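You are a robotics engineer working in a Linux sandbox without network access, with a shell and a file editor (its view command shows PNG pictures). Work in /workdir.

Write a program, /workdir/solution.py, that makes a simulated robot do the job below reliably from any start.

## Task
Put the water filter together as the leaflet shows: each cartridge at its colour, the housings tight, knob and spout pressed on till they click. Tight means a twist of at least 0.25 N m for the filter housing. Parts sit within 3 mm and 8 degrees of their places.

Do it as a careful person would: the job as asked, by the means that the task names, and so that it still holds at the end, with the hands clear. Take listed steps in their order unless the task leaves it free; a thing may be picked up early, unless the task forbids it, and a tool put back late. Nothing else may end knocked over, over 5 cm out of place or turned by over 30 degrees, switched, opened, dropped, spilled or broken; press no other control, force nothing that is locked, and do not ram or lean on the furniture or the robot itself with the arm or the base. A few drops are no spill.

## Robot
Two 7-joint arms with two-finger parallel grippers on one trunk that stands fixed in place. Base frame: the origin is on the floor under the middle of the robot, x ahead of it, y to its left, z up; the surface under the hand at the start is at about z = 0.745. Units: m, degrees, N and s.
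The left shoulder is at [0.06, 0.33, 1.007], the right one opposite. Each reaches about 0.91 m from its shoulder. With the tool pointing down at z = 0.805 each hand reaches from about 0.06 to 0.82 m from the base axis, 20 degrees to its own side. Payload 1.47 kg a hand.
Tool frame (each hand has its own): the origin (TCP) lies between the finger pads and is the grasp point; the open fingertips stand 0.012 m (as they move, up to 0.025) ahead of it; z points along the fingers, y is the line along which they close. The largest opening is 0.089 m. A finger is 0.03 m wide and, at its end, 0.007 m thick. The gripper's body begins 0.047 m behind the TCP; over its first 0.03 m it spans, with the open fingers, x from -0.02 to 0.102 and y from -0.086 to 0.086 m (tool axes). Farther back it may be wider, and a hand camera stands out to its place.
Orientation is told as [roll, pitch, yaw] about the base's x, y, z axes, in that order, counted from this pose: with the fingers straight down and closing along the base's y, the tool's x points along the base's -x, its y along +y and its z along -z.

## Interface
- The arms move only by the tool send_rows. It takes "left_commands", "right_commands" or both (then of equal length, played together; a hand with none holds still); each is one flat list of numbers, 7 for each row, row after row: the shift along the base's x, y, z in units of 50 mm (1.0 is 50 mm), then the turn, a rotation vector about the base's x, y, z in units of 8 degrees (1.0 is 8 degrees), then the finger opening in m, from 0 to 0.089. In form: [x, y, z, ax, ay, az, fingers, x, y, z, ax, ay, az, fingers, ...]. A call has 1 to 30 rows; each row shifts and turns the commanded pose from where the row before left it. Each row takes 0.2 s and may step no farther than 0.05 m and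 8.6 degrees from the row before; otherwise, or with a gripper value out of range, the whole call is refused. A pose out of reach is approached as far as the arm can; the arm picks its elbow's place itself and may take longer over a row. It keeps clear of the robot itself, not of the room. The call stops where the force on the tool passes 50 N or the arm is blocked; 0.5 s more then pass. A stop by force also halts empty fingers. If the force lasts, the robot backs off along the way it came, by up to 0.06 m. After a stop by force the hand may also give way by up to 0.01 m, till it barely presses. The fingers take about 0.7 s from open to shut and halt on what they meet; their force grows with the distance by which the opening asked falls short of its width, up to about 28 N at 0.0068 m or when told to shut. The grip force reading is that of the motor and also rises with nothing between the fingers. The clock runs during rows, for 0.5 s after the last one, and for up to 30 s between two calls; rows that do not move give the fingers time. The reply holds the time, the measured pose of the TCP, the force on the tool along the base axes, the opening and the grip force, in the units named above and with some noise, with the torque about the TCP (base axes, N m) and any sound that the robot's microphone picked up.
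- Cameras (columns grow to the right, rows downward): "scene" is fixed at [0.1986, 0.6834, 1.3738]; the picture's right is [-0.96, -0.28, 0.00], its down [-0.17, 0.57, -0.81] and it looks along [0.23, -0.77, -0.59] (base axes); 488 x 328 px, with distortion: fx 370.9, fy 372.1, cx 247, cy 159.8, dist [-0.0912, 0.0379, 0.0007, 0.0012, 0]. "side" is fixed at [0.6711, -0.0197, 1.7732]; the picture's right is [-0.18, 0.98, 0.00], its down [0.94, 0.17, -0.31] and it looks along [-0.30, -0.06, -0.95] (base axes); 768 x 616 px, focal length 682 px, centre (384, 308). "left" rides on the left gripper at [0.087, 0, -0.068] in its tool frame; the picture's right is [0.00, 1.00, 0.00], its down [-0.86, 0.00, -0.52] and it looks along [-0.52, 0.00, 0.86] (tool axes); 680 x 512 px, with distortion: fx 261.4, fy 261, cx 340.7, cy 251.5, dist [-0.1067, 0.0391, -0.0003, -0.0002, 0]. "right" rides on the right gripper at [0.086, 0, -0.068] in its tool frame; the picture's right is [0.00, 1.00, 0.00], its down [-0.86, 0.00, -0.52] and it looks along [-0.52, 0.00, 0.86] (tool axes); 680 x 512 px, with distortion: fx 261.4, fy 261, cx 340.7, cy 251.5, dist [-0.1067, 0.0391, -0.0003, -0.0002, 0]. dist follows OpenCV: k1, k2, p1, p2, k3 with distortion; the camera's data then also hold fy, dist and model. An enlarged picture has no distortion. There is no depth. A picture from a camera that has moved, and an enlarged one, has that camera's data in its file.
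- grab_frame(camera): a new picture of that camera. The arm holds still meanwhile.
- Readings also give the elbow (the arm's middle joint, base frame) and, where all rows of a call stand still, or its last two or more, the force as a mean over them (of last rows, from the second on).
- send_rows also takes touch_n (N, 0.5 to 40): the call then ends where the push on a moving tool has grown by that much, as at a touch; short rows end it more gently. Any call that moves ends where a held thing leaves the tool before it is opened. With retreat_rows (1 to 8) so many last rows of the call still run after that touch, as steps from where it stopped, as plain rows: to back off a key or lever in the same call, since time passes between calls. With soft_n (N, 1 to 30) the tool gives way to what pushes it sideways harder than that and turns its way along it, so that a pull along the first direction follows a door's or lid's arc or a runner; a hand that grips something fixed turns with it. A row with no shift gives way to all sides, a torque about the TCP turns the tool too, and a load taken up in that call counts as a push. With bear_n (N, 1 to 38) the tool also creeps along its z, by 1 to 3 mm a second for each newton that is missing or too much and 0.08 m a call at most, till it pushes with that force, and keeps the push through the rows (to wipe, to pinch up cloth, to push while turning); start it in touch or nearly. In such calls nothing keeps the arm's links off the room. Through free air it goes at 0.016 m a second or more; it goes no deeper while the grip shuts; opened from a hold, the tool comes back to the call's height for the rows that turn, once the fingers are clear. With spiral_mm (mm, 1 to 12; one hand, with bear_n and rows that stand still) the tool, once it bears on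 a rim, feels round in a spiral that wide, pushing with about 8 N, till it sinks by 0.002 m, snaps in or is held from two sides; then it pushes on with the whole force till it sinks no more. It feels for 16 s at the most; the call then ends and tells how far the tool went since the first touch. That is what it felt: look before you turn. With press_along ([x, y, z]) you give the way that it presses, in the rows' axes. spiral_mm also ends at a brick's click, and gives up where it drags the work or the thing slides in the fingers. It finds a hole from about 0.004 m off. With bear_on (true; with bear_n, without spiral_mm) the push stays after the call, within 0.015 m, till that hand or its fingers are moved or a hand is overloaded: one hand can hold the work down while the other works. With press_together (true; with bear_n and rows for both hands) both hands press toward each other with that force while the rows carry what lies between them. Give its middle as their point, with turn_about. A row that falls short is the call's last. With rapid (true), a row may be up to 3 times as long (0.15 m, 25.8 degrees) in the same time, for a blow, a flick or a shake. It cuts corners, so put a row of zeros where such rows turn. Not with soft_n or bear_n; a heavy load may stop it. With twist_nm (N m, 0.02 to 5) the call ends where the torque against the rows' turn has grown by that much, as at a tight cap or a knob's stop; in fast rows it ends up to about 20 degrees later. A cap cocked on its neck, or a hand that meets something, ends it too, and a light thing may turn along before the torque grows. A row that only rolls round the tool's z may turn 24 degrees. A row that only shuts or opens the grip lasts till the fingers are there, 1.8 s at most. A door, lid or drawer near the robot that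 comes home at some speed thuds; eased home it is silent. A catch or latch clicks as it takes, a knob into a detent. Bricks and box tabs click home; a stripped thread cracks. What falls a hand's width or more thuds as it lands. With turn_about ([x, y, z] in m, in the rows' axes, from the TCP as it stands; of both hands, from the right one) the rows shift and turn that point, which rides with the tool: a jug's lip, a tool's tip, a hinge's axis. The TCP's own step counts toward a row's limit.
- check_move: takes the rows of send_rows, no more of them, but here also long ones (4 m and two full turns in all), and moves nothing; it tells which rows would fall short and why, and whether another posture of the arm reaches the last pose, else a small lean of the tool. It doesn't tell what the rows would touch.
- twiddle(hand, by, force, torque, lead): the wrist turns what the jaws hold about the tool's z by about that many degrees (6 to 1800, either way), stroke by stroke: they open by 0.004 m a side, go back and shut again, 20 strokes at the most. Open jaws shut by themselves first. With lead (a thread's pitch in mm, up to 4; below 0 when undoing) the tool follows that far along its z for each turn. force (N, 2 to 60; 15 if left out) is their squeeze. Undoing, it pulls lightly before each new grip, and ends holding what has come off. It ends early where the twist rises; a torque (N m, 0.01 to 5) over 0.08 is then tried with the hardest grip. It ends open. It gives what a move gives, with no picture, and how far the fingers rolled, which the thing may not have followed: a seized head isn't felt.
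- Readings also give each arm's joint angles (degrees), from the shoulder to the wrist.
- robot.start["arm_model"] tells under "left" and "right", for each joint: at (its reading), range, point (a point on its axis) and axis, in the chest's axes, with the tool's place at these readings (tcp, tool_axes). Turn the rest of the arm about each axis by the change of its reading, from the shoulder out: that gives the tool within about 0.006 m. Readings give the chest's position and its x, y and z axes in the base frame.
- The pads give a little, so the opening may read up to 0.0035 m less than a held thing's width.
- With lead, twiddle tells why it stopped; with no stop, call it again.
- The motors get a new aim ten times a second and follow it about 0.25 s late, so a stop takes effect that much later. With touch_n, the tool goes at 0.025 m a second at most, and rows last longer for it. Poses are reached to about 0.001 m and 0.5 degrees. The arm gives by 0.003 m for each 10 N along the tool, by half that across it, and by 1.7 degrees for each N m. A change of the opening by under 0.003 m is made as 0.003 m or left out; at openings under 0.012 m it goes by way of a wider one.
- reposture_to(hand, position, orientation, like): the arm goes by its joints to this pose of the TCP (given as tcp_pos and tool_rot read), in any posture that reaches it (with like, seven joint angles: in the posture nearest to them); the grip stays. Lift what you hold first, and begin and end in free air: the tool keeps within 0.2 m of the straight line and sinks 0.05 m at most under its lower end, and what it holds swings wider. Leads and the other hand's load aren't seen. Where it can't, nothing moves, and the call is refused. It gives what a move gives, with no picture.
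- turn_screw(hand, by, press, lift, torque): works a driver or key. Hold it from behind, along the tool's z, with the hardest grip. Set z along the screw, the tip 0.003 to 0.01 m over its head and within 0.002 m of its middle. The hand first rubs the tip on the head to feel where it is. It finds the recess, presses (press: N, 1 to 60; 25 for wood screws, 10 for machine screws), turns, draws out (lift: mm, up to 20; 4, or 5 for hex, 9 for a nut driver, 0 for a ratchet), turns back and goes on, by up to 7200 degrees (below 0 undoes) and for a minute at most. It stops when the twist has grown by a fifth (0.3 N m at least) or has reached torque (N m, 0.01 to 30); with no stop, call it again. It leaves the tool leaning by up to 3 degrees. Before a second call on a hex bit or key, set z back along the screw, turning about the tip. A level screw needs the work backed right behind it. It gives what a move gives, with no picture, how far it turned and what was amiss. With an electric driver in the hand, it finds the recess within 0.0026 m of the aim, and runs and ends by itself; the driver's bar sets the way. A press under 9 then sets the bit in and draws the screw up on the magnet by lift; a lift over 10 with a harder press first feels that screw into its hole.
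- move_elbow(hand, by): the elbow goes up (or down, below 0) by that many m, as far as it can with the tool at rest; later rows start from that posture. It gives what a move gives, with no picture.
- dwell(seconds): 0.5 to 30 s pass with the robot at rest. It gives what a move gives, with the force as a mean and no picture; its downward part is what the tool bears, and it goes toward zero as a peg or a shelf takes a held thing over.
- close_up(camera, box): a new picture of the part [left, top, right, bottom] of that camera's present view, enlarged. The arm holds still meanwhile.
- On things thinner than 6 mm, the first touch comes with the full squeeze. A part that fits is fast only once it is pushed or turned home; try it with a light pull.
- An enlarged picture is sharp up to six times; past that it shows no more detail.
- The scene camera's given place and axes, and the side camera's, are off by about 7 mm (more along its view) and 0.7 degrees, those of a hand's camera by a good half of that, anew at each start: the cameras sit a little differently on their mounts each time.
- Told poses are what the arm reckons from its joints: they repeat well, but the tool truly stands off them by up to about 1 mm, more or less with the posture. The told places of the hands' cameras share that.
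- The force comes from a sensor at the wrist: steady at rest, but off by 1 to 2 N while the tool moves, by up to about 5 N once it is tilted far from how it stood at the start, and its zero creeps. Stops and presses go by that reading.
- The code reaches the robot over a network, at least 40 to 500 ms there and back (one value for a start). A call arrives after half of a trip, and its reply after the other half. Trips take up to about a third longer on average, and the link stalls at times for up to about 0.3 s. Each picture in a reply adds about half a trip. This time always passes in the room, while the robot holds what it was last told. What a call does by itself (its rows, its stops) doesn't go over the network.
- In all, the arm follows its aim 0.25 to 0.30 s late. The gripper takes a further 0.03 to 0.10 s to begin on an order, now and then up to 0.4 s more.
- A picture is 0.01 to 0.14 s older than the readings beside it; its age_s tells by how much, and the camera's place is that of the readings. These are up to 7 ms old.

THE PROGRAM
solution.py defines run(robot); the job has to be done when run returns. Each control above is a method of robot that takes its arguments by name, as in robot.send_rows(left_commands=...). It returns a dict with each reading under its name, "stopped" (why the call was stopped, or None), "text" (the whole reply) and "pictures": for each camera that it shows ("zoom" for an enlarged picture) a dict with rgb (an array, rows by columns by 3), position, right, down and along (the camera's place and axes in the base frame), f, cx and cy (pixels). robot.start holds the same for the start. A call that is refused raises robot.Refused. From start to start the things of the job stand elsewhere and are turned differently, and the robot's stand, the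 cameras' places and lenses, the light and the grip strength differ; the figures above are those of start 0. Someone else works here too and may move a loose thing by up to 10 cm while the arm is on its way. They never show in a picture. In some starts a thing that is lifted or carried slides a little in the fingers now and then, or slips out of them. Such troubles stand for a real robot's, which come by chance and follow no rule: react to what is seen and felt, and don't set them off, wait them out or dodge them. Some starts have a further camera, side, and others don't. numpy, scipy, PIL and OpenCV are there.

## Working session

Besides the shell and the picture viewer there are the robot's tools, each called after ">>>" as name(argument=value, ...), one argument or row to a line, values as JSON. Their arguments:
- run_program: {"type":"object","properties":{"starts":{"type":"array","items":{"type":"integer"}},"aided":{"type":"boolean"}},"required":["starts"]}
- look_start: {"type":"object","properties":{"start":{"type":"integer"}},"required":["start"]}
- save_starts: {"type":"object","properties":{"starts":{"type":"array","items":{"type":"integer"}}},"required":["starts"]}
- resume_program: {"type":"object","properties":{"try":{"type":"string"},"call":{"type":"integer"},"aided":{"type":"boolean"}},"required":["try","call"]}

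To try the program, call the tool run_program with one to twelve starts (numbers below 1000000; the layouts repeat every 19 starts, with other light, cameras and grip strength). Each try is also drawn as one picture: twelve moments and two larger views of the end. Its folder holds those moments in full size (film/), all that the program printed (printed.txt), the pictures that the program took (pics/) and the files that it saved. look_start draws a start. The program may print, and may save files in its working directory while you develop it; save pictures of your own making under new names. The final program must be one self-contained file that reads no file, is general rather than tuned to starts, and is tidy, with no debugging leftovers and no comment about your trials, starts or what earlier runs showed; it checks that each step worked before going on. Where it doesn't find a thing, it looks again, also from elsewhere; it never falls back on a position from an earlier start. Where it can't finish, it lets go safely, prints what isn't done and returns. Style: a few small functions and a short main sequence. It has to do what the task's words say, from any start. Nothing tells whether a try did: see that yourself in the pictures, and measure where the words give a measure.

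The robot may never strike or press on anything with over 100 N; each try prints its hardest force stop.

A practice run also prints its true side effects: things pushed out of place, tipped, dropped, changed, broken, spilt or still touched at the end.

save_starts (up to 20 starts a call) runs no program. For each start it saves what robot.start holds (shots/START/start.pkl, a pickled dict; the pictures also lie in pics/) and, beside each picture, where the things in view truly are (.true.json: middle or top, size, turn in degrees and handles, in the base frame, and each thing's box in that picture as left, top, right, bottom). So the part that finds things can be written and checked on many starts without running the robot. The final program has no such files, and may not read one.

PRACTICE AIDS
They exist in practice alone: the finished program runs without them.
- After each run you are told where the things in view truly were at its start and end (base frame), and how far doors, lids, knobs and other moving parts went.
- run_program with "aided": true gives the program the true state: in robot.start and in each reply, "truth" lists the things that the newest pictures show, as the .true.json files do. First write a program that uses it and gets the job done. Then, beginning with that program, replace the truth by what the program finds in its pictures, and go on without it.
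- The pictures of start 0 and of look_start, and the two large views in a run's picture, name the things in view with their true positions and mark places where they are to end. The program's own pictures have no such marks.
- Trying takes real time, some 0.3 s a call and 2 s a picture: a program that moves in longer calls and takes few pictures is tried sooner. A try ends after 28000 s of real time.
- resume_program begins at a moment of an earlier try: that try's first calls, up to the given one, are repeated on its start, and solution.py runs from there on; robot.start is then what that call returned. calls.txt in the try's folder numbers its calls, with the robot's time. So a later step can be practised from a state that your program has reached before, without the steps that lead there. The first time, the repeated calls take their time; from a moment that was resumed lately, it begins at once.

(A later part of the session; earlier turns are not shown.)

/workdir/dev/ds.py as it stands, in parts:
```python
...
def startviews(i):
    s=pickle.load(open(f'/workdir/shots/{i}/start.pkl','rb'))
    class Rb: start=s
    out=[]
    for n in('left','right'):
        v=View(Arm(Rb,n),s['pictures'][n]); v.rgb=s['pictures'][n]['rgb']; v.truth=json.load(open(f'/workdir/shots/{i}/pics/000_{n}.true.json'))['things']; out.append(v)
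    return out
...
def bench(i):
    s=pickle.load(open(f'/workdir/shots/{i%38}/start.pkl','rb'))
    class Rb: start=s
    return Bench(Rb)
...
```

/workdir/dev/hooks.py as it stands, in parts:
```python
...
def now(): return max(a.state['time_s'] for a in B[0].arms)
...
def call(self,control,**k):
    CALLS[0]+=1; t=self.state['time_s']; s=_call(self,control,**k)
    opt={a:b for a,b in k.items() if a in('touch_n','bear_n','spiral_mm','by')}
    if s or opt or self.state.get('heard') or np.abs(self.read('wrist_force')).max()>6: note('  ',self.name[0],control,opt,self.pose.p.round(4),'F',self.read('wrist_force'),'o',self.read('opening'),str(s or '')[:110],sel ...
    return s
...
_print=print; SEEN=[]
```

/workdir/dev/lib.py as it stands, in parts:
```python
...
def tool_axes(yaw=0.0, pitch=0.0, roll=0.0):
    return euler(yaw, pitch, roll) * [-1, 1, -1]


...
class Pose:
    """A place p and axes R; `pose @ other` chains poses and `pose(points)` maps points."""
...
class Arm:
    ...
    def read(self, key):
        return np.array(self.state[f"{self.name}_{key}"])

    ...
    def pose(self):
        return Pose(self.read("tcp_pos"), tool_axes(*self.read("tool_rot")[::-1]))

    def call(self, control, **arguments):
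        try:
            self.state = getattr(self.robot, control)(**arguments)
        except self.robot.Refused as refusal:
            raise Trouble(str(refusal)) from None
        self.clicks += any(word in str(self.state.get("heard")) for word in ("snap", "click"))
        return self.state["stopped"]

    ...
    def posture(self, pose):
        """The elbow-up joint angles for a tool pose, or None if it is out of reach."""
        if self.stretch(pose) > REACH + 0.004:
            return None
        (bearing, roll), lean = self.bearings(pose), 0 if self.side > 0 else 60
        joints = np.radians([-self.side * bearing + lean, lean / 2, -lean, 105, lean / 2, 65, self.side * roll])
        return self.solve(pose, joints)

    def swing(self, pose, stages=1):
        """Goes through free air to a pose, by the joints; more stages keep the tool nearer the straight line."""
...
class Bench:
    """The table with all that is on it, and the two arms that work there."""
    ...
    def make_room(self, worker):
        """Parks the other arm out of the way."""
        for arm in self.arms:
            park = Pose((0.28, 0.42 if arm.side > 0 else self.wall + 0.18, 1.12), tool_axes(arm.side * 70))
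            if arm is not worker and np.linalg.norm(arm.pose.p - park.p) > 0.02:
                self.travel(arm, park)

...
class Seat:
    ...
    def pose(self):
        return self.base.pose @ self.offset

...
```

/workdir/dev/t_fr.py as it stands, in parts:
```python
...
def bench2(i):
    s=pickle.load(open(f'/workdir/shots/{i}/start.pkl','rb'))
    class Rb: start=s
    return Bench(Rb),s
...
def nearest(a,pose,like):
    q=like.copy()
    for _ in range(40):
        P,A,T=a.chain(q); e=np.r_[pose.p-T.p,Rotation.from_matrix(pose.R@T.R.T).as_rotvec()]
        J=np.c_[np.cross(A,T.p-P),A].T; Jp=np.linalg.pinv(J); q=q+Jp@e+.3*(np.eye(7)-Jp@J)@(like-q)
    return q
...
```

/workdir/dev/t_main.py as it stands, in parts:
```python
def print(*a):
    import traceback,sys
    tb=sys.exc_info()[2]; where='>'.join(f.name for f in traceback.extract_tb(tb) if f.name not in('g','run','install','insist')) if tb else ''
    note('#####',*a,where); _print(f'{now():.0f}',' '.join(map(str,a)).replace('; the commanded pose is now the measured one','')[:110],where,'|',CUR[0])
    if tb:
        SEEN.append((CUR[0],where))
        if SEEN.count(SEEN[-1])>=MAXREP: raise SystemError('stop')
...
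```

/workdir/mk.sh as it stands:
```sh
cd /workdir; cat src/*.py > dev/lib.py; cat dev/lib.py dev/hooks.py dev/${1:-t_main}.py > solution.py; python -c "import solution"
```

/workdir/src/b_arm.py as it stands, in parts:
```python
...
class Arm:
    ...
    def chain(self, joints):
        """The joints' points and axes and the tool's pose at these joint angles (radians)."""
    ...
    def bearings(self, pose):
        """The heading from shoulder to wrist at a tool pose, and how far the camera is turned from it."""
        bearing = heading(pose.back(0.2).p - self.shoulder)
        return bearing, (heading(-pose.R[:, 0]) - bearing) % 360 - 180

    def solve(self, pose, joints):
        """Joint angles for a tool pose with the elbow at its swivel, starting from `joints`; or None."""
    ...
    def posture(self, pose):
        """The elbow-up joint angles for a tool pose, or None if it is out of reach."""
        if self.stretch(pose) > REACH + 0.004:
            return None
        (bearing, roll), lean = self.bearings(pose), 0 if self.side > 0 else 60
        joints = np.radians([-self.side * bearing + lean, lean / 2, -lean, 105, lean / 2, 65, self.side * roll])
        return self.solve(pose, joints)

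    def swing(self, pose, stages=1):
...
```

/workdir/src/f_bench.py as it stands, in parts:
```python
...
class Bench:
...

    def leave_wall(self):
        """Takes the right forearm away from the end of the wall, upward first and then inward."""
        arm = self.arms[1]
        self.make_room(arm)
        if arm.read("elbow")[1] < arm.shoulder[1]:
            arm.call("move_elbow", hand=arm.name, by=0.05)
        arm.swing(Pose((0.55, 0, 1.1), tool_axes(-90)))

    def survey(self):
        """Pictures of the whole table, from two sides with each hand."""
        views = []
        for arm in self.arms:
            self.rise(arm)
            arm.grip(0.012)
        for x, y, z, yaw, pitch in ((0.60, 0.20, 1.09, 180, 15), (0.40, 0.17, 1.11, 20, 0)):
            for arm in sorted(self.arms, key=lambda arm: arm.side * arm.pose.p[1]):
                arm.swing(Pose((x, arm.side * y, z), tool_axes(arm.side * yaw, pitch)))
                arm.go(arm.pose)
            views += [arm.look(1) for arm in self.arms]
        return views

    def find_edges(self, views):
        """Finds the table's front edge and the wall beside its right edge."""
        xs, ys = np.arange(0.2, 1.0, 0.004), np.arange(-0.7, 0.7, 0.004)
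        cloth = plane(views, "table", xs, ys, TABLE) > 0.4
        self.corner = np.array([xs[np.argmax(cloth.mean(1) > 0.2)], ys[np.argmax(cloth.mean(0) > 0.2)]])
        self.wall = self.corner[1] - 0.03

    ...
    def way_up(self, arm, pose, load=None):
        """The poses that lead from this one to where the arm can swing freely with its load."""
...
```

>>> run_program(
  starts=[39,47,52,56],
  aided=true,
)

```text
start 39: the program ran to its end; ended at 488 s after 284 calls; force stops 0; side effects: wf carbon was dropped, not set down; wf spout was dropped, not set down; picture: runs/026_start39/film.png
truly, at the start (base frame, m): seal ring middle [0.435, 0.148, 0.758], turned -1.0 degrees; sediment cartridge middle [0.666, 0.189, 0.792], turned -19.0 degrees; cartridge stopper middle [0.522, 0.366, 0.757], turned 63.0 degrees; seal ring middle [0.433, 0.061, 0.758], turned -1.0 degrees; carbon cartridge middle [0.559, 0.269, 0.792], turned 19.0 degrees; cartridge stopper middle [0.738, 0.265, 0.757], turned -8.0 degrees; seal ring middle [0.431, -0.026, 0.758], turned -1.0 degrees; ceramic cartridge middle [0.466, 0.243, 0.792], turned -128.0 degrees; cartridge stopper middle [0.683, 0.08, 0.757], turned 53.0 degrees; filter housing middle [0.752, -0.243, 0.771], turned -129.0 degrees; filter housing middle [0.656, -0.266, 0.771], turned 76.0 degrees; filter housing middle [0.493, -0.254, 0.771], turned -6.0 degrees; swan spout middle [0.677, -0.065, 0.835], turned -78.0 degrees; tap knob middle [0.456, -0.13, 0.755], turned -68.0 degrees; seal rest middle [0.433, 0.061, 0.75], turned -91.0 degrees; spout stand middle [0.674, -0.05, 0.759], turned -78.0 degrees
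truly, at the end (base frame, m): seal ring middle [0.433, 0.14, 0.758], turned 2.0 degrees; sediment cartridge middle [0.809, 0.065, 0.761], turned 180.0 degrees; cartridge stopper middle [0.505, 0.266, 0.758], turned -167.0 degrees; seal ring middle [0.475, 0.028, 0.754], turned -96.0 degrees; carbon cartridge middle [0.486, 0.163, 0.762], turned 175.0 degrees; cartridge stopper middle [0.682, 0.284, 0.758], turned -12.0 degrees; seal ring middle [0.454, -0.007, 0.755], turned 21.0 degrees; ceramic cartridge middle [0.466, 0.243, 0.792], turned -128.0 degrees; cartridge stopper middle [0.655, 0.091, 0.758], turned 122.0 degrees; filter housing middle [0.749, -0.246, 0.771], turned -129.0 degrees; filter housing middle [0.656, -0.266, 0.771], turned 76.0 degrees; filter housing middle [0.493, -0.254, 0.771], turned -6.0 degrees; swan spout middle [0.726, -0.131, 0.76], turned -131.0 degrees; tap knob middle [0.468, -0.042, 0.76], turned 26.0 degrees; seal rest middle [0.429, 0.059, 0.75], turned -90.0 degrees; ribbed roller middle [0.455, 0.51, 0.765], turned -90.0 degrees
seal ring [0.433, 0.14, 0.758] 0 2.0
sediment cartridge [0.809, 0.065, 0.761] 90 180.0
cartridge stopper [0.505, 0.268, 0.758] 29 -167.0
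seal ring [0.475, 0.028, 0.754] 15 -96.0
carbon cartridge [0.486, 0.163, 0.762] 90 175.0
cartridge stopper [0.683, 0.283, 0.758] 29 -12.0
seal ring [0.454, -0.007, 0.755] 17 21.0
cartridge stopper [0.655, 0.091, 0.758] 0 122.0
swan spout [0.726, -0.131, 0.76] 98 -131.0
tap knob [0.468, -0.042, 0.76] 31 26.0

start 47: the program crashed; ended at 11 s after 4 calls; force stops 0; side effects: none; picture: runs/026_start47/film.png
truly, at the start (base frame, m): seal ring middle [0.394, 0.177, 0.758], turned 5.0 degrees; sediment cartridge middle [0.678, 0.288, 0.792], turned 4.0 degrees; cartridge stopper middle [0.611, 0.151, 0.757], turned -123.0 degrees; seal ring middle [0.401, 0.09, 0.758], turned 5.0 degrees; carbon cartridge middle [0.522, 0.299, 0.792], turned -158.0 degrees; cartridge stopper middle [0.587, 0.361, 0.757], turned -38.0 degrees; seal ring middle [0.409, 0.004, 0.758], turned 5.0 degrees; ceramic cartridge middle [0.598, 0.276, 0.792], turned -106.0 degrees; cartridge stopper middle [0.686, 0.182, 0.757], turned -43.0 degrees; filter housing middle [0.689, -0.229, 0.771], turned 75.0 degrees; filter housing middle [0.599, -0.325, 0.771], turned 127.0 degrees; filter housing middle [0.5, -0.208, 0.771], turned 93.0 degrees; swan spout middle [0.654, -0.12, 0.835], turned -99.0 degrees; tap knob middle [0.417, -0.129, 0.755], turned 125.0 degrees; brown studded roller middle [0.415, 0.585, 0.76], turned -90.0 degrees; red studded roller middle [0.42, 0.66, 0.76], turned -90.0 degrees
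truly, at the end (base frame, m): seal ring middle [0.394, 0.177, 0.758], turned 5.0 degrees; sediment cartridge middle [0.678, 0.288, 0.792], turned 4.0 degrees; cartridge stopper middle [0.611, 0.151, 0.757], turned -123.0 degrees; seal ring middle [0.401, 0.09, 0.758], turned 5.0 degrees; carbon cartridge middle [0.522, 0.299, 0.792], turned -158.0 degrees; cartridge stopper middle [0.587, 0.361, 0.757], turned -38.0 degrees; seal ring middle [0.409, 0.004, 0.758], turned 5.0 degrees; ceramic cartridge middle [0.598, 0.276, 0.792], turned -106.0 degrees; cartridge stopper middle [0.686, 0.182, 0.757], turned -43.0 degrees; filter housing middle [0.689, -0.229, 0.771], turned 75.0 degrees; filter housing middle [0.599, -0.325, 0.771], turned 127.0 degrees; filter housing middle [0.5, -0.208, 0.771], turned 93.0 degrees; swan spout middle [0.654, -0.12, 0.835], turned -99.0 degrees; tap knob middle [0.417, -0.129, 0.755], turned 125.0 degrees; ribbed roller middle [0.405, 0.51, 0.765], turned -90.0 degrees; spout stand middle [0.656, -0.106, 0.759], turned -99.0 degrees
Traceback (most recent call last):
  File "solution.py", line 1135, in run
    seats=prepare(b); del LOG[:]
  File "solution.py", line 1021, in prepare
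    bench.leave_wall()
    ~~~~~~~~~~~~~~~~^^
  File "solution.py", line 590, in leave_wall
    arm.swing(Pose((0.55, 0, 1.1), tool_axes(-90)))
    ~~~~~~~~~^^^^^^^^^^^^^^^^^^^^^^^^^^^^^^^^^^^^^^
  File "solution.py", line 182, in swing
    raise Trouble(self.state["stopped"])
<run_path>.Trouble: stopped (right hand): the arm was blocked; the commanded pose is now the measured one

start 52: the program crashed; ended at 8 s after 5 calls; force stops 0; side effects: none; picture: runs/026_start52/film.png
truly, at the start (base frame, m): seal ring middle [0.399, 0.067, 0.758], turned -1.0 degrees; sediment cartridge middle [0.652, 0.172, 0.792], turned -146.0 degrees; cartridge stopper middle [0.38, 0.375, 0.757], turned 149.0 degrees; seal ring middle [0.397, -0.02, 0.758], turned -1.0 degrees; carbon cartridge middle [0.459, 0.38, 0.792], turned -58.0 degrees; cartridge stopper middle [0.662, 0.284, 0.757], turned -114.0 degrees; seal ring middle [0.395, -0.107, 0.758], turned -1.0 degrees; ceramic cartridge middle [0.5, 0.271, 0.792], turned -146.0 degrees; cartridge stopper middle [0.667, 0.448, 0.757], turned 87.0 degrees; filter housing middle [0.709, -0.207, 0.771], turned -180.0 degrees; filter housing middle [0.538, -0.336, 0.771], turned 88.0 degrees; filter housing middle [0.551, -0.223, 0.771], turned 118.0 degrees; swan spout middle [0.648, 0.017, 0.835], turned -67.0 degrees; tap knob middle [0.474, -0.135, 0.755], turned 53.0 degrees; seal rest middle [0.397, -0.02, 0.75], turned -91.0 degrees; spout stand middle [0.643, 0.031, 0.759], turned -67.0 degrees
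truly, at the end (base frame, m): seal ring middle [0.399, 0.067, 0.758], turned -1.0 degrees; sediment cartridge middle [0.652, 0.172, 0.792], turned -146.0 degrees; cartridge stopper middle [0.38, 0.375, 0.757], turned 149.0 degrees; seal ring middle [0.397, -0.02, 0.758], turned -1.0 degrees; carbon cartridge middle [0.459, 0.38, 0.792], turned -58.0 degrees; cartridge stopper middle [0.662, 0.284, 0.757], turned -114.0 degrees; seal ring middle [0.395, -0.107, 0.758], turned -1.0 degrees; ceramic cartridge middle [0.5, 0.271, 0.792], turned -146.0 degrees; cartridge stopper middle [0.667, 0.448, 0.757], turned 87.0 degrees; filter housing middle [0.709, -0.207, 0.771], turned -180.0 degrees; filter housing middle [0.538, -0.336, 0.771], turned 88.0 degrees; filter housing middle [0.551, -0.223, 0.771], turned 118.0 degrees; swan spout middle [0.648, 0.017, 0.835], turned -67.0 degrees; tap knob middle [0.474, -0.135, 0.755], turned 53.0 degrees; seal rest middle [0.397, -0.02, 0.75], turned -91.0 degrees; ribbed roller middle [0.405, 0.51, 0.765], turned -90.0 degrees
Traceback (most recent call last):
  File "solution.py", line 1135, in run
    seats=prepare(b); del LOG[:]
  File "solution.py", line 1021, in prepare
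    bench.leave_wall()
    ~~~~~~~~~~~~~~~~^^
  File "solution.py", line 590, in leave_wall
    arm.swing(Pose((0.55, 0, 1.1), tool_axes(-90)))
    ~~~~~~~~~^^^^^^^^^^^^^^^^^^^^^^^^^^^^^^^^^^^^^^
  File "solution.py", line 182, in swing
    raise Trouble(self.state["stopped"])
<run_path>.Trouble: stopped (right hand): the arm was blocked; the commanded pose is now the measured one

start 56: the program ran to its end; ended at 546 s after 282 calls; force stops 0; side effects: wf seal0 on the floor; picture: runs/026_start56/film.png
truly, at the start (base frame, m): seal ring middle [0.46, 0.167, 0.758], turned -3.0 degrees; sediment cartridge middle [0.761, 0.246, 0.792], turned -72.0 degrees; cartridge stopper middle [0.449, 0.384, 0.757], turned 98.0 degrees; seal ring middle [0.456, 0.081, 0.758], turned -3.0 degrees; carbon cartridge middle [0.655, 0.331, 0.792], turned 64.0 degrees; cartridge stopper middle [0.816, 0.371, 0.757], turned -77.0 degrees; seal ring middle [0.453, -0.006, 0.758], turned -3.0 degrees; ceramic cartridge middle [0.633, 0.256, 0.792], turned -156.0 degrees; cartridge stopper middle [0.707, 0.087, 0.757], turned -157.0 degrees; filter housing middle [0.644, -0.162, 0.815], turned -25.0 degrees; filter housing middle [0.616, -0.254, 0.771], turned -79.0 degrees; filter housing middle [0.482, -0.263, 0.771], turned 0.0 degrees; swan spout middle [0.678, -0.068, 0.835], turned -103.0 degrees; tap knob middle [0.427, -0.097, 0.755], turned 99.0 degrees; seal rest middle [0.456, 0.081, 0.75], turned -93.0 degrees; spout stand middle [0.681, -0.053, 0.759], turned -103.0 degrees
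truly, at the end (base frame, m): seal ring middle [-0.612, -0.321, 0.002], turned 167.0 degrees; sediment cartridge middle [0.749, 0.175, 0.762], turned 9.0 degrees; cartridge stopper middle [0.448, 0.369, 0.758], turned 96.0 degrees; seal ring middle [0.475, 0.105, 0.757], turned 48.0 degrees; carbon cartridge middle [0.565, 0.444, 0.762], turned 38.0 degrees; cartridge stopper middle [0.757, 0.361, 0.758], turned -73.0 degrees; seal ring middle [0.453, -0.006, 0.758], turned -2.0 degrees; ceramic cartridge middle [0.633, 0.256, 0.792], turned -156.0 degrees; cartridge stopper middle [0.647, 0.031, 0.757], turned 103.0 degrees; filter housing middle [0.643, -0.162, 0.815], turned -23.0 degrees; filter housing middle [0.616, -0.254, 0.771], turned -79.0 degrees; filter housing middle [0.482, -0.263, 0.771], turned 0.0 degrees; swan spout middle [0.632, -0.113, 0.768], turned -129.0 degrees; tap knob middle [0.41, -0.052, 0.755], turned -46.0 degrees; seal rest middle [0.457, 0.081, 0.75], turned -93.0 degrees; ribbed roller middle [0.455, 0.51, 0.765], turned -90.0 degrees
sediment cartridge [0.749, 0.175, 0.762] 90 9.0
cartridge stopper [0.448, 0.367, 0.758] 29 96.0
seal ring [0.475, 0.105, 0.757] 158 48.0
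carbon cartridge [0.565, 0.444, 0.762] 90 38.0
cartridge stopper [0.757, 0.361, 0.758] 0 -73.0
seal ring [0.453, -0.006, 0.758] 0 -2.0
cartridge stopper [0.647, 0.031, 0.757] 180 103.0
swan spout [0.632, -0.113, 0.768] 70 -129.0
tap knob [0.41, -0.052, 0.755] 180 -46.0
```

```bash
cd /workdir && cat runs/026_start47/notes.txt runs/026_start52/notes.txt | cut -c1-120; cat runs/026_start52/calls.txt; cat > dev/x3.py <<'E'
def run(robot):
    b=Bench(robot); a=b.arms[1]
    def st(n): print(n,a.pose.p,a.read('joint angles'),a.read('elbow'),a.state['time_s'],a.state['stopped'])
    b.make_room(a); st('start'); print(b.arms[0].pose.p)
    a.call('move_elbow',hand='right',by=.05); st('elbow')
    p=Pose((.55,0,1.1),tool_axes(-90)); print(np.degrees(a.posture(p)).round())
    try: a.swing(p)
    except Trouble as e: print(a.state['text'][-400:])
    st('swing')
E
cat dev/lib.py dev/x3.py > solution.py
```

```text
8 c3    r move_elbow {'by': 0.05} [ 0.409  -0.2158  1.0653] F [-0.2  0.2  0. ] o 0.0888  
11 c4    r reposture_to {} [ 0.4401 -0.1859  1.0806] F [0.1 0.2 0.1] o 0.0888 stopped (right hand): the arm was blocked;
6 c4    r move_elbow {'by': 0.05} [ 0.4207 -0.1933  1.0085] F [0.  0.  0.1] o 0.0888  
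8 c5    r reposture_to {} [ 0.4397 -0.1722  1.0237] F [0.5 0.3 0.3] o 0.0888 stopped (right hand): the arm was blocked; 
1 1.7 s send_rows
2 3.8 s reposture_to
3 5.0 s send_rows
4 6.0 s move_elbow
5 8.3 s reposture_to
```

>>> resume_program(
  try="026_start52",
  call=1,
)

```text
start 52: the program ran to its end; ended at 8 s after 4 calls; force stops 0; side effects: none; picture: runs/027_start52/film.png
truly, at the start (base frame, m): seal ring middle [0.399, 0.067, 0.758], turned -1.0 degrees; sediment cartridge middle [0.652, 0.172, 0.792], turned -146.0 degrees; cartridge stopper middle [0.38, 0.375, 0.757], turned 149.0 degrees; seal ring middle [0.397, -0.02, 0.758], turned -1.0 degrees; carbon cartridge middle [0.459, 0.38, 0.792], turned -58.0 degrees; cartridge stopper middle [0.662, 0.284, 0.757], turned -114.0 degrees; seal ring middle [0.395, -0.107, 0.758], turned -1.0 degrees; ceramic cartridge middle [0.5, 0.271, 0.792], turned -146.0 degrees; cartridge stopper middle [0.667, 0.448, 0.757], turned 87.0 degrees; filter housing middle [0.709, -0.207, 0.771], turned -180.0 degrees; filter housing middle [0.538, -0.336, 0.771], turned 88.0 degrees; filter housing middle [0.551, -0.223, 0.771], turned 118.0 degrees; swan spout middle [0.648, 0.017, 0.835], turned -67.0 degrees; tap knob middle [0.474, -0.135, 0.755], turned 53.0 degrees; seal rest middle [0.397, -0.02, 0.75], turned -91.0 degrees; spout stand middle [0.643, 0.031, 0.759], turned -67.0 degrees
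truly, at the end (base frame, m): seal ring middle [0.399, 0.067, 0.758], turned -1.0 degrees; sediment cartridge middle [0.652, 0.172, 0.792], turned -146.0 degrees; cartridge stopper middle [0.38, 0.375, 0.757], turned 149.0 degrees; seal ring middle [0.397, -0.02, 0.758], turned -1.0 degrees; carbon cartridge middle [0.459, 0.38, 0.792], turned -58.0 degrees; cartridge stopper middle [0.662, 0.284, 0.757], turned -114.0 degrees; seal ring middle [0.395, -0.107, 0.758], turned -1.0 degrees; ceramic cartridge middle [0.5, 0.271, 0.792], turned -146.0 degrees; cartridge stopper middle [0.667, 0.448, 0.757], turned 87.0 degrees; filter housing middle [0.709, -0.207, 0.771], turned -180.0 degrees; filter housing middle [0.538, -0.336, 0.771], turned 88.0 degrees; filter housing middle [0.551, -0.223, 0.771], turned 118.0 degrees; swan spout middle [0.648, 0.017, 0.835], turned -67.0 degrees; tap knob middle [0.474, -0.135, 0.755], turned 53.0 degrees; seal rest middle [0.397, -0.02, 0.75], turned -91.0 degrees; ribbed roller middle [0.405, 0.51, 0.765], turned -90.0 degrees
start [ 0.4207 -0.1933  1.0085] [  42.3  -18.6  -19.   127.8   -6.4   70.  -153.5] [ 0.0369 -0.3739  1.301 ] 1.7 None
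[0.281  0.4195 1.1192]
elbow [ 0.4207 -0.1933  1.0086] [  42.3  -18.6  -19.   127.8   -6.4   70.  -153.5] [ 0.0369 -0.3739  1.301 ] 6.0 None
[ 65.  36. -55.  58.  29.  99. -70.]
ht_opening: 0.0888
right_grip_force: 0.1
right_joint angles: [43.9, -12.5, -20.6, 119.7, -2.0, 73.6, -140.8]
right_elbow: [0.062, -0.354, 1.304]
the right forearm leant on something, up to 42 N
chest position: [0.0001, 0.0001, 1.0068]
chest axes: [[1.0, 0.0, 0.0], [0.0, 1.0, 0.0], [0.0, 0.0, 1.0]]
stops so far: 1
stopped (right hand): the arm was blocked; the commanded pose is now the measured one
swing [ 0.4397 -0.1722  1.0237] [  43.9  -12.5  -20.6  119.7   -2.    73.6 -140.8] [ 0.062 -0.354  1.304] 8.3 stopped (right hand): the arm was blocked; the commanded pose is now the measured one
```

```bash
cd /workdir && python - <<'E'
def sub(f,a,b):
    t=open(f).read(); assert t.count(a)==1,(f,a,t.count(a)); open(f,'w').write(t.replace(a,b))
t=open('src/f_bench.py').read(); i,j=t.index('    def leave_wall'),t.index('    def survey'); open('src/f_bench.py','w').write(t[:i]+t[j:])
sub('src/i_main.py','    bench.leave_wall()\n','')
sub('src/b_arm.py','''        (bearing, roll), lean = self.bearings(pose), 0 if self.side > 0 else 60
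        joints = np.radians([-self.side * bearing + lean, lean / 2, -lean, 105, lean / 2, 65, self.side * roll])
        return self.solve(pose, joints)
''','''        bearing, roll = self.bearings(pose)
        guess = (-bearing, 0, 0, 105, 0, 65, roll) if self.side > 0 else (bearing - 120, -30, 120, 105, 30, 65, -roll)
        return self.solve(pose, np.radians(guess))
''')
sub('dev/hooks.py',"    if s or opt or","    if 'leant' in self.state['text']: _print('LEANT',now(),control,[l for l in self.state['text'].split('\\n') if 'leant' in l],self.read('joint angles'))\n    if s or opt or")
E
sh mk.sh; cd dev; cat > t_fr3.py <<'E'
from t_fr import bench2,nearest
from ds import *
import t_plan
def clear(a,q,x0,wall):
    P,A,T=a.chain(q); f=A[4]
    c=[(P[3]+.06*f-.085*A[3],.072),(P[3]-.085*A[3],.065),(P[4]-.15*f-.03*A[3],.065),(P[4]-.06*A[5],.06),(P[4]+.06*A[5],.06)]
    return min(np.hypot(max(0,x0-p[0]),max(0,p[1]-wall))-r for p,r in c)
if __name__=='__main__':
  a=bench2(3)[0].arms[1]
  print('blocked',clear(a,np.radians([84.5,-16.6,-57.3,113.5,-9.9,80.3,-107.3]),.27,-.42),clear(a,np.radians([43.9,-12.5,-20.6,119.7,-2.,73.6,-140.8]),.22,-.43))
  o=[]
  for i in [*range(38),39,47,52,56]:
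    b,s=bench2(i); a=b.arms[1]; b.find_edges(startviews(i)); x0=b.corner[0]-.106
    if b.wall<-.45: continue
    p=b.way_up(a,a.pose)[-1]; q0=nearest(a,p,np.radians(a.read('joint angles'))); q1=a.posture(Pose((.6,-.2,1.09),tool_axes(-180,15)))
    qs=[q0+t*(q1-q0) for t in np.linspace(0,1,21)]; c=[clear(a,q,x0,b.wall) for q in qs]; z=[a.chain(q)[2].p for q in qs]
    o.append(f'{i}:{c[0]*1000:.0f}/{min(c)*1000:.0f}/{c[2]*1000:.0f} x{min(p[0] for p in z):.2f} y{max(p[1] for p in z):.2f} z{min(p[2] for p in z):.2f}')
  print(*o,sep=' | '); print(np.degrees(q1).round())
  for x,y,z in((.75,-.35,.8),(.7,-.4,.8),(.6,-.45,.8),(.7,-.3,.95),(.69,-.25,1.11),(.45,-.35,.8),(.35,-.33,.8),(.28,-.24,1.12)):
    q=a.posture(Pose((x,y,z),tool_axes(-120))); print((x,y,z),q is not None and (np.degrees(q).round(),round(clear(a,q,.22,-.42),3)))
E
python t_fr3.py
```

```text
blocked 0.010790448777401387 0.0038646816487836883
1:-9/-9/20 x0.40 y-0.18 z1.07 | 2:47/47/58 x0.44 y-0.16 z1.06 | 3:-18/-18/-1 x0.41 y-0.17 z1.06 | 7:-9/-10/0 x0.42 y-0.17 z1.06 | 9:10/10/30 x0.36 y-0.14 z1.09 | 13:20/20/39 x0.43 y-0.17 z1.06 | 14:13/13/31 x0.43 y-0.17 z1.07 | 15:2/-1/0 x0.47 y-0.19 z1.06 | 18:20/20/42 x0.38 y-0.11 z1.08 | 20:30/30/34 x0.43 y-0.17 z1.06 | 21:48/47/49 x0.43 y-0.17 z1.06 | 22:-10/-10/3 x0.42 y-0.17 z1.07 | 26:34/34/51 x0.44 y-0.14 z1.07 | 28:-7/-7/4 x0.41 y-0.18 z1.06 | 32:18/18/44 x0.37 y-0.14 z1.09 | 33:17/17/20 x0.42 y-0.18 z1.05 | 34:46/46/53 x0.43 y-0.16 z1.07 | 37:56/56/72 x0.36 y-0.14 z1.09 | 39:6/3/10 x0.42 y-0.17 z1.05 | 47:-1/-1/6 x0.41 y-0.18 z1.07 | 52:23/23/42 x0.42 y-0.18 z1.06 | 56:5/1/8 x0.42 y-0.16 z1.08
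[-91. -28.  88.  96.  30.  71.  -6.]
(0.75, -0.35, 0.8) (array([-162.,  -63.,  140.,   58.,   37.,   70.,  -77.]), np.float64(-0.025))
(0.7, -0.4, 0.8) (array([-156.,  -54.,  135.,   78.,   40.,   63.,  -87.]), np.float64(-0.059))
(0.6, -0.45, 0.8) (array([-145.,  -44.,  125.,  105.,   44.,   55., -101.]), np.float64(-0.06))
(0.7, -0.3, 0.95) (array([-148.,  -45.,  130.,   68.,   33.,   80.,  -74.]), np.float64(0.02))
(0.69, -0.25, 1.11) False
(0.45, -0.35, 0.8) (array([ -98.,  -35.,   96.,  141.,   51.,   47., -100.]), np.float64(0.013))
(0.35, -0.33, 0.8) (array([-63., -37.,  72., 161.,  52.,  46., -97.]), np.float64(0.029))
(0.28, -0.24, 1.12) (array([-14., -49.,  19., 128.,  14., 100., -59.]), np.float64(0.059))
```

```bash
cd /workdir && ls && wc -l src/*.py && cat src/a_base.py src/b_arm.py src/c_view.py
```

```text
dev
mk.sh
pics
runs
shots
solution.py
src
start0
view
   75 src/a_base.py
  151 src/b_arm.py
   82 src/c_view.py
  121 src/d_shape.py
  102 src/e_parts.py
  169 src/f_bench.py
   86 src/g_plan.py
  213 src/h_work.py
   77 src/i_main.py
 1076 total
"""Assembles the water filter: rings, cartridges, stoppers, housings, knob and spout."""
from contextlib import suppress
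from functools import cache, cached_property
from itertools import permutations, product

import cv2
import numpy as np
from scipy.spatial import cKDTree
from scipy.spatial.transform import Rotation

TABLE = 0.745
UP = np.array([0.0, 0.0, 1.0])


class Trouble(Exception):
    """A step did not work out."""


# ---------------------------------------------------------------- poses

def unit(v):
    return v / np.maximum(np.linalg.norm(v, axis=-1, keepdims=True), 1e-12)


def turn(vector):
    """The rotation matrix of a rotation vector."""
    return cv2.Rodrigues(np.asarray(vector, float))[0]


def euler(yaw=0.0, pitch=0.0, roll=0.0):
    return Rotation.from_euler("xyz", [roll, pitch, yaw], degrees=True).as_matrix()


def tool_axes(yaw=0.0, pitch=0.0, roll=0.0):
    return euler(yaw, pitch, roll) * [-1, 1, -1]


def heading(v):
    return np.degrees(np.arctan2(v[1], v[0]))


def angle(a, b):
    return np.degrees(np.arccos(np.clip(a @ b, -1, 1)))


class Pose:
    """A place p and axes R; `pose @ other` chains poses and `pose(points)` maps points."""

    def __init__(self, p=(0, 0, 0), R=np.eye(3)):
        self.p, self.R = np.array(p, float), np.array(R, float)

    def __matmul__(self, other):
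        return Pose(self(other.p), self.R @ other.R)

    def __call__(self, points):
        return np.asarray(points) @ self.R.T + self.p

    def __add__(self, shift):
        return Pose(self.p + shift, self.R)

    def inverse(self):
        return Pose(-self.p @ self.R, self.R.T)

    def nudged(self, step):
        """Shifted by step[:3] and turned by step[3:], in its own axes."""
        return self @ Pose(step[:3], turn(step[3:]))

    def back(self, distance):
        return self + -distance * self.axis

    @property
    def axis(self):
        return self.R[:, 2]


# ---------------------------------------------------------------- arms

REACH = 0.636      # from shoulder to wrist, a little short of a straight arm
CAMERA = Pose((0.0865, 0, -0.0683), np.transpose([[0, 1, 0], [-0.856, 0, -0.517], [-0.517, 0, 0.856]]))


def fingertip(opening):
    """How far the fingertips stand ahead of the TCP."""
    return np.sqrt(0.055 ** 2 - (opening / 2 - 0.009) ** 2) - 0.030


class Arm:
    """One arm with its gripper and hand camera."""

    def __init__(self, robot, name):
        self.robot, self.name, self.side = robot, name, 1 if name == "left" else -1
        self.model = {key: np.array(value) for key, value in robot.start["arm_model"][name].items()}
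        self.chest = np.array(robot.start["chest position"])
        self.shoulder = self.chest + self.model["point"][0]
        self.state, self.opening, self.clicks = robot.start, 0.089, 0
        self.mount, self.doubt = CAMERA, 0.008      # the camera's pose on the tool and how far it may be off
        self.held, self.hold = None, None           # the thing in the fingers and its pose on the tool
        self.style, self.origin = None, None        # the grip used on it and the pose it was taken from
        self.swivel = np.radians(0 if name == "left" else 35)      # keeps the right elbow off the wall

    def read(self, key):
        return np.array(self.state[f"{self.name}_{key}"])

    @property
    def pose(self):
        return Pose(self.read("tcp_pos"), tool_axes(*self.read("tool_rot")[::-1]))

    def call(self, control, **arguments):
        try:
            self.state = getattr(self.robot, control)(**arguments)
        except self.robot.Refused as refusal:
            raise Trouble(str(refusal)) from None
        self.clicks += any(word in str(self.state.get("heard")) for word in ("snap", "click"))
        return self.state["stopped"]

    def chain(self, joints):
        """The joints' points and axes and the tool's pose at these joint angles (radians)."""
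        link, points, axes = Pose(self.chest), [], []
        for bend, point, axis in zip(joints - np.radians(self.model["at"]), self.model["point"], self.model["axis"]):
            points.append(link(point))
            axes.append(link.R @ axis)
            R = turn(axis * bend)
            link = link @ Pose(point - R @ point, R)
        return np.array(points), np.array(axes), link @ Pose(self.model["tcp"], self.model["tool_axes"].T)

    def stretch(self, pose):
        """The distance from shoulder to wrist that a tool pose needs."""
        x, y, z = pose.inverse()(self.shoulder)
        return np.hypot(np.hypot(x, y) - 0.076, z + 0.247)

    def bearings(self, pose):
        """The heading from shoulder to wrist at a tool pose, and how far the camera is turned from it."""
        bearing = heading(pose.back(0.2).p - self.shoulder)
        return bearing, (heading(-pose.R[:, 0]) - bearing) % 360 - 180

    def solve(self, pose, joints):
        """Joint angles for a tool pose with the elbow at its swivel, starting from `joints`; or None."""
        for _ in range(60):
            points, axes, tool = self.chain(joints)
            line = unit(points[4] - points[0])
            left = unit(np.cross(UP, line))
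            across = left * np.cos(self.swivel) - np.cross(line, left) * np.sin(self.swivel)
            error = np.r_[pose.p - tool.p, 0.3 * Rotation.from_matrix(pose.R @ tool.R.T).as_rotvec(),
                          0.3 * across @ (points[0] - points[3])]
            if np.abs(error).max() < 2e-4:
                joints = (joints + np.pi) % (2 * np.pi) - np.pi
                low, high = np.radians(self.model["range"].T + [[6], [-6]])
                return joints if np.all((low < joints) & (joints < high)) else None
            elbow = np.cross(axes, points[3] - points) * (np.arange(7) < 3)[:, None]
            wrist = np.cross(axes, points[4] - points) * (np.arange(7) < 4)[:, None]
            share = (points[3] - points[0]) @ line / np.linalg.norm(points[4] - points[0])
            J = np.c_[np.cross(axes, tool.p - points), 0.3 * axes, 0.3 * (elbow - share * wrist) @ across].T
            step = J.T @ np.linalg.solve(J @ J.T + 2e-5 * np.eye(7), error)
            joints = joints + step * min(1, 0.5 / np.abs(step).max())
        return None

    def posture(self, pose):
        """The elbow-up joint angles for a tool pose, or None if it is out of reach."""
        if self.stretch(pose) > REACH + 0.004:
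            return None
        bearing, roll = self.bearings(pose)
        guess = (-bearing, 0, 0, 105, 0, 65, roll) if self.side > 0 else (bearing - 120, -30, 120, 105, 30, 65, -roll)
        return self.solve(pose, np.radians(guess))

    def swing(self, pose, stages=1):
        """Goes through free air to a pose, by the joints; more stages keep the tool nearer the straight line."""
        start, first, last = self.pose, np.radians(self.read("joint angles")), self.posture(pose)
        if last is None:
            raise Trouble(f"the {self.name} arm does not reach {pose.p.round(2)}")
        for share in np.arange(1, stages + 1) / stages:
            like, axis = first + share * (last - first), unit(start.axis + share * (pose.axis - start.axis))
            R = self.chain(like)[2].R if share < 1 else pose.R
            angles = Rotation.from_matrix(turn(np.cross(R[:, 2], axis)) @ R * [-1, 1, -1]).as_euler("xyz", degrees=True)
            try:
                self.call("reposture_to", hand=self.name, position=(start.p + share * (pose.p - start.p)).tolist(),
                          orientation=angles.tolist(), like=np.degrees(like).tolist())
            except Trouble:
                if stages > 1:
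                    raise
                return self.swing(pose, 4)
            if self.state["stopped"]:
                raise Trouble(self.state["stopped"])

    def send(self, rows, **options):
        """Sends rows of shift (m) and turn (rad); returns why they were stopped, or None."""
        flat = [np.r_[np.array(row[:3]) / 0.05, np.degrees(row[3:]) / 8, self.opening] for row in rows]
        return self.call("send_rows", **{f"{self.name}_commands": np.ravel(flat).tolist()}, **options)

    def move(self, *poses, step=0.03, **options):
        """Goes from pose to pose in straight lines; returns why it was stopped, or None."""
        rows = []
        for start, end in zip((self.pose, *poses), poses):
            way = np.r_[end.p - start.p, Rotation.from_matrix(end.R @ start.R.T).as_rotvec()]
            count = int(max(np.linalg.norm(way[:3]) / step, np.linalg.norm(way[3:]) / 0.12)) + 1
            rows += [way / count] * count
        for first in range(0, len(rows), 29):
            if self.send(rows[first:first + 29] + [np.zeros(6)], **options):
                break
        return self.state["stopped"]

    def go(self, *poses, **options):
        """A move that should meet nothing."""
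        if self.move(*poses, **options):
            raise Trouble(self.state["stopped"])

    def settle(self, pose):
        """Goes to a pose nearby and corrects what is left of the error."""
        for _ in range(4):
            self.go(pose)
            if np.linalg.norm(pose.p - self.pose.p) < 3e-4 and np.abs(pose.R - self.pose.R).max() < 0.003:
                return

    def grip(self, opening):
        self.opening = float(np.clip(opening, 0, 0.089))
        self.send([np.zeros(6)])
        return float(self.read("opening"))

    def look(self, zoom=2):
        """A picture from the hand camera, with its middle enlarged."""
        if zoom == 1:
            return View(self, self.robot.grab_frame(camera=self.name)["pictures"][self.name])
        half = np.array(self.robot.start["pictures"][self.name]["rgb"].shape[1::-1]) / 2
        box = np.r_[half - half / zoom, half + half / zoom].astype(int).tolist()
        return View(self, self.robot.close_up(camera=self.name, box=box)["pictures"]["zoom"])


# ---------------------------------------------------------------- pictures

def grid(*spans, step):
    """Points that fill a box, given as one (low, high) span for each axis."""
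    ticks = [np.linspace(low, high, int(np.ceil((high - low) / step - 1e-6)) + 1) for low, high in spans]
    return np.stack(np.meshgrid(*ticks, indexing="ij"), -1).reshape(-1, len(spans))


# log(red / green), log(blue / green) and log(green), each less the table's
COLOURS = dict(table=(0, 0, 0), white=(0.16, 0.08, 0.2), grey=(0.15, 0.09, -0.45), black=(0.11, 0.1, -1.25),
               red=(0.8, 0.06, -0.6), orange=(0.48, -0.26, -0.35), tan=(0.29, -0.18, 0), brown=(0.34, 0.02, -0.8),
               blue=(-0.33, 0.58, -0.55), green=(-0.4, -0.21, -0.25), glass=(-0.05, 0.18, -0.4))


class View:
    """A picture from a hand camera, with the state that the hand was in."""

    def __init__(self, arm, picture):
        self.arm, self.tool, self.opening = arm, arm.pose, float(arm.read("opening"))
        self.focal = np.array([picture["f"], picture.get("fy", picture["f"])])
        self.centre, self.radial = np.array([picture["cx"], picture["cy"]]), picture.get("dist", (0, 0))[:2]
        rgb = picture["rgb"].astype(np.float32)
        self.size = np.array(rgb.shape[1::-1])
        self.image = cv2.GaussianBlur(np.log(rgb + 4 + 0.15 * np.median(rgb)), (0, 0), 0.9)

    @property
    def camera(self):
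        return self.tool @ self.arm.mount

    def project(self, points):
        local = self.camera.inverse()(points)
        flat = np.clip(local[..., :2] / np.maximum(local[..., 2:], 1e-3), -3, 3)
        square = (flat ** 2).sum(-1, keepdims=True)
        return flat * (1 + self.radial[0] * square + self.radial[1] * square ** 2) * self.focal + self.centre

    def sees(self, points):
        """Which points lie in the picture and not behind the gripper."""
        pixels, eye, margin = self.project(points), self.arm.mount.p, self.arm.doubt
        seen = np.all((pixels > 4) & (pixels < self.size - 5), -1)
        way = self.tool.inverse()(points) - eye
        for x in (0.015, -0.015):
            share = (x - eye[0]) / np.minimum(way[..., 0], -1e-6)
            out = np.abs(eye[1] + share * way[..., 1]) - self.opening / 2
            back = fingertip(self.opening) - eye[2] - share * way[..., 2]
            finger = (back > -margin) & (out > -margin) & (out < 0.009 + 0.55 * back + margin)
            seen &= (share > 1) | ~(finger | (back > fingertip(self.opening) + 0.040))
        return seen

    @staticmethod
    def sample(image, pixels):
        return cv2.remap(image, pixels.astype(np.float32), None, cv2.INTER_LINEAR, borderMode=cv2.BORDER_REPLICATE)

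    @cached_property
    def shares(self):
        """For each named colour, a picture of how well the pixels match it."""
        tint = self.image @ np.float32([[1, 0, 0], [-1, -1, 1], [0, 1, 0]])
        cloth = grid((0.3, 0.85), (-0.45, 0.5), (TABLE, TABLE), step=0.007)
        cloth = self.sample(tint, self.project(cloth[self.sees(cloth)])[None])[0]
        pallor = cloth[:, 0] + cloth[:, 1]
        tint = tint - np.median(cloth[pallor < np.percentile(pallor, 5) + 0.1], 0)
        odds = np.array([-(((tint - np.float32(colour)) / np.float32([0.08, 0.08, 0.45])) ** 2).sum(-1)
                         for colour in COLOURS.values()])
        odds = np.exp(odds - odds.max(0))
        return dict(zip(COLOURS, odds / odds.sum(0)))

    def edges(self, points, tangents, reach):
        """Looks for edges within `reach` across an outline; gives their pixels, their normals and which were found."""
        pixels = self.project(points)
        normals = unit(self.project(points + 1e-4 * tangents) - pixels)[:, ::-1] * [1, -1]
        scale = self.focal[0] / np.median(self.camera.inverse()(points)[:, 2])
        width = max(2, round(reach * scale))
        steps = np.arange(-width - 2, width + 3)
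        lines = pixels[:, None] + steps[:, None] * normals[:, None]
        profile = sum(self.sample(self.image, lines + side * normals[:, None, ::-1] * [1, -1]) for side in (-2, 0, 2))
        slope = np.linalg.norm(profile[:, 2:] - profile[:, :-2], axis=-1) / 3
        before, peak, after = slope[:, :-2], slope[:, 1:-1], slope[:, 2:]
        worth = np.sqrt(peak) * (peak > before) * (peak >= after) * (peak > 0.06) / (1 + (steps[2:-2] / width) ** 2)
        best = np.arange(len(points)), worth.argmax(1)
        offset = steps[2:-2][best[1]] + (after - before)[best] / (2 * np.abs(2 * peak - before - after)[best] + 1e-6)
        return pixels + offset[:, None] * normals, normals / scale, worth[best] > 0
```

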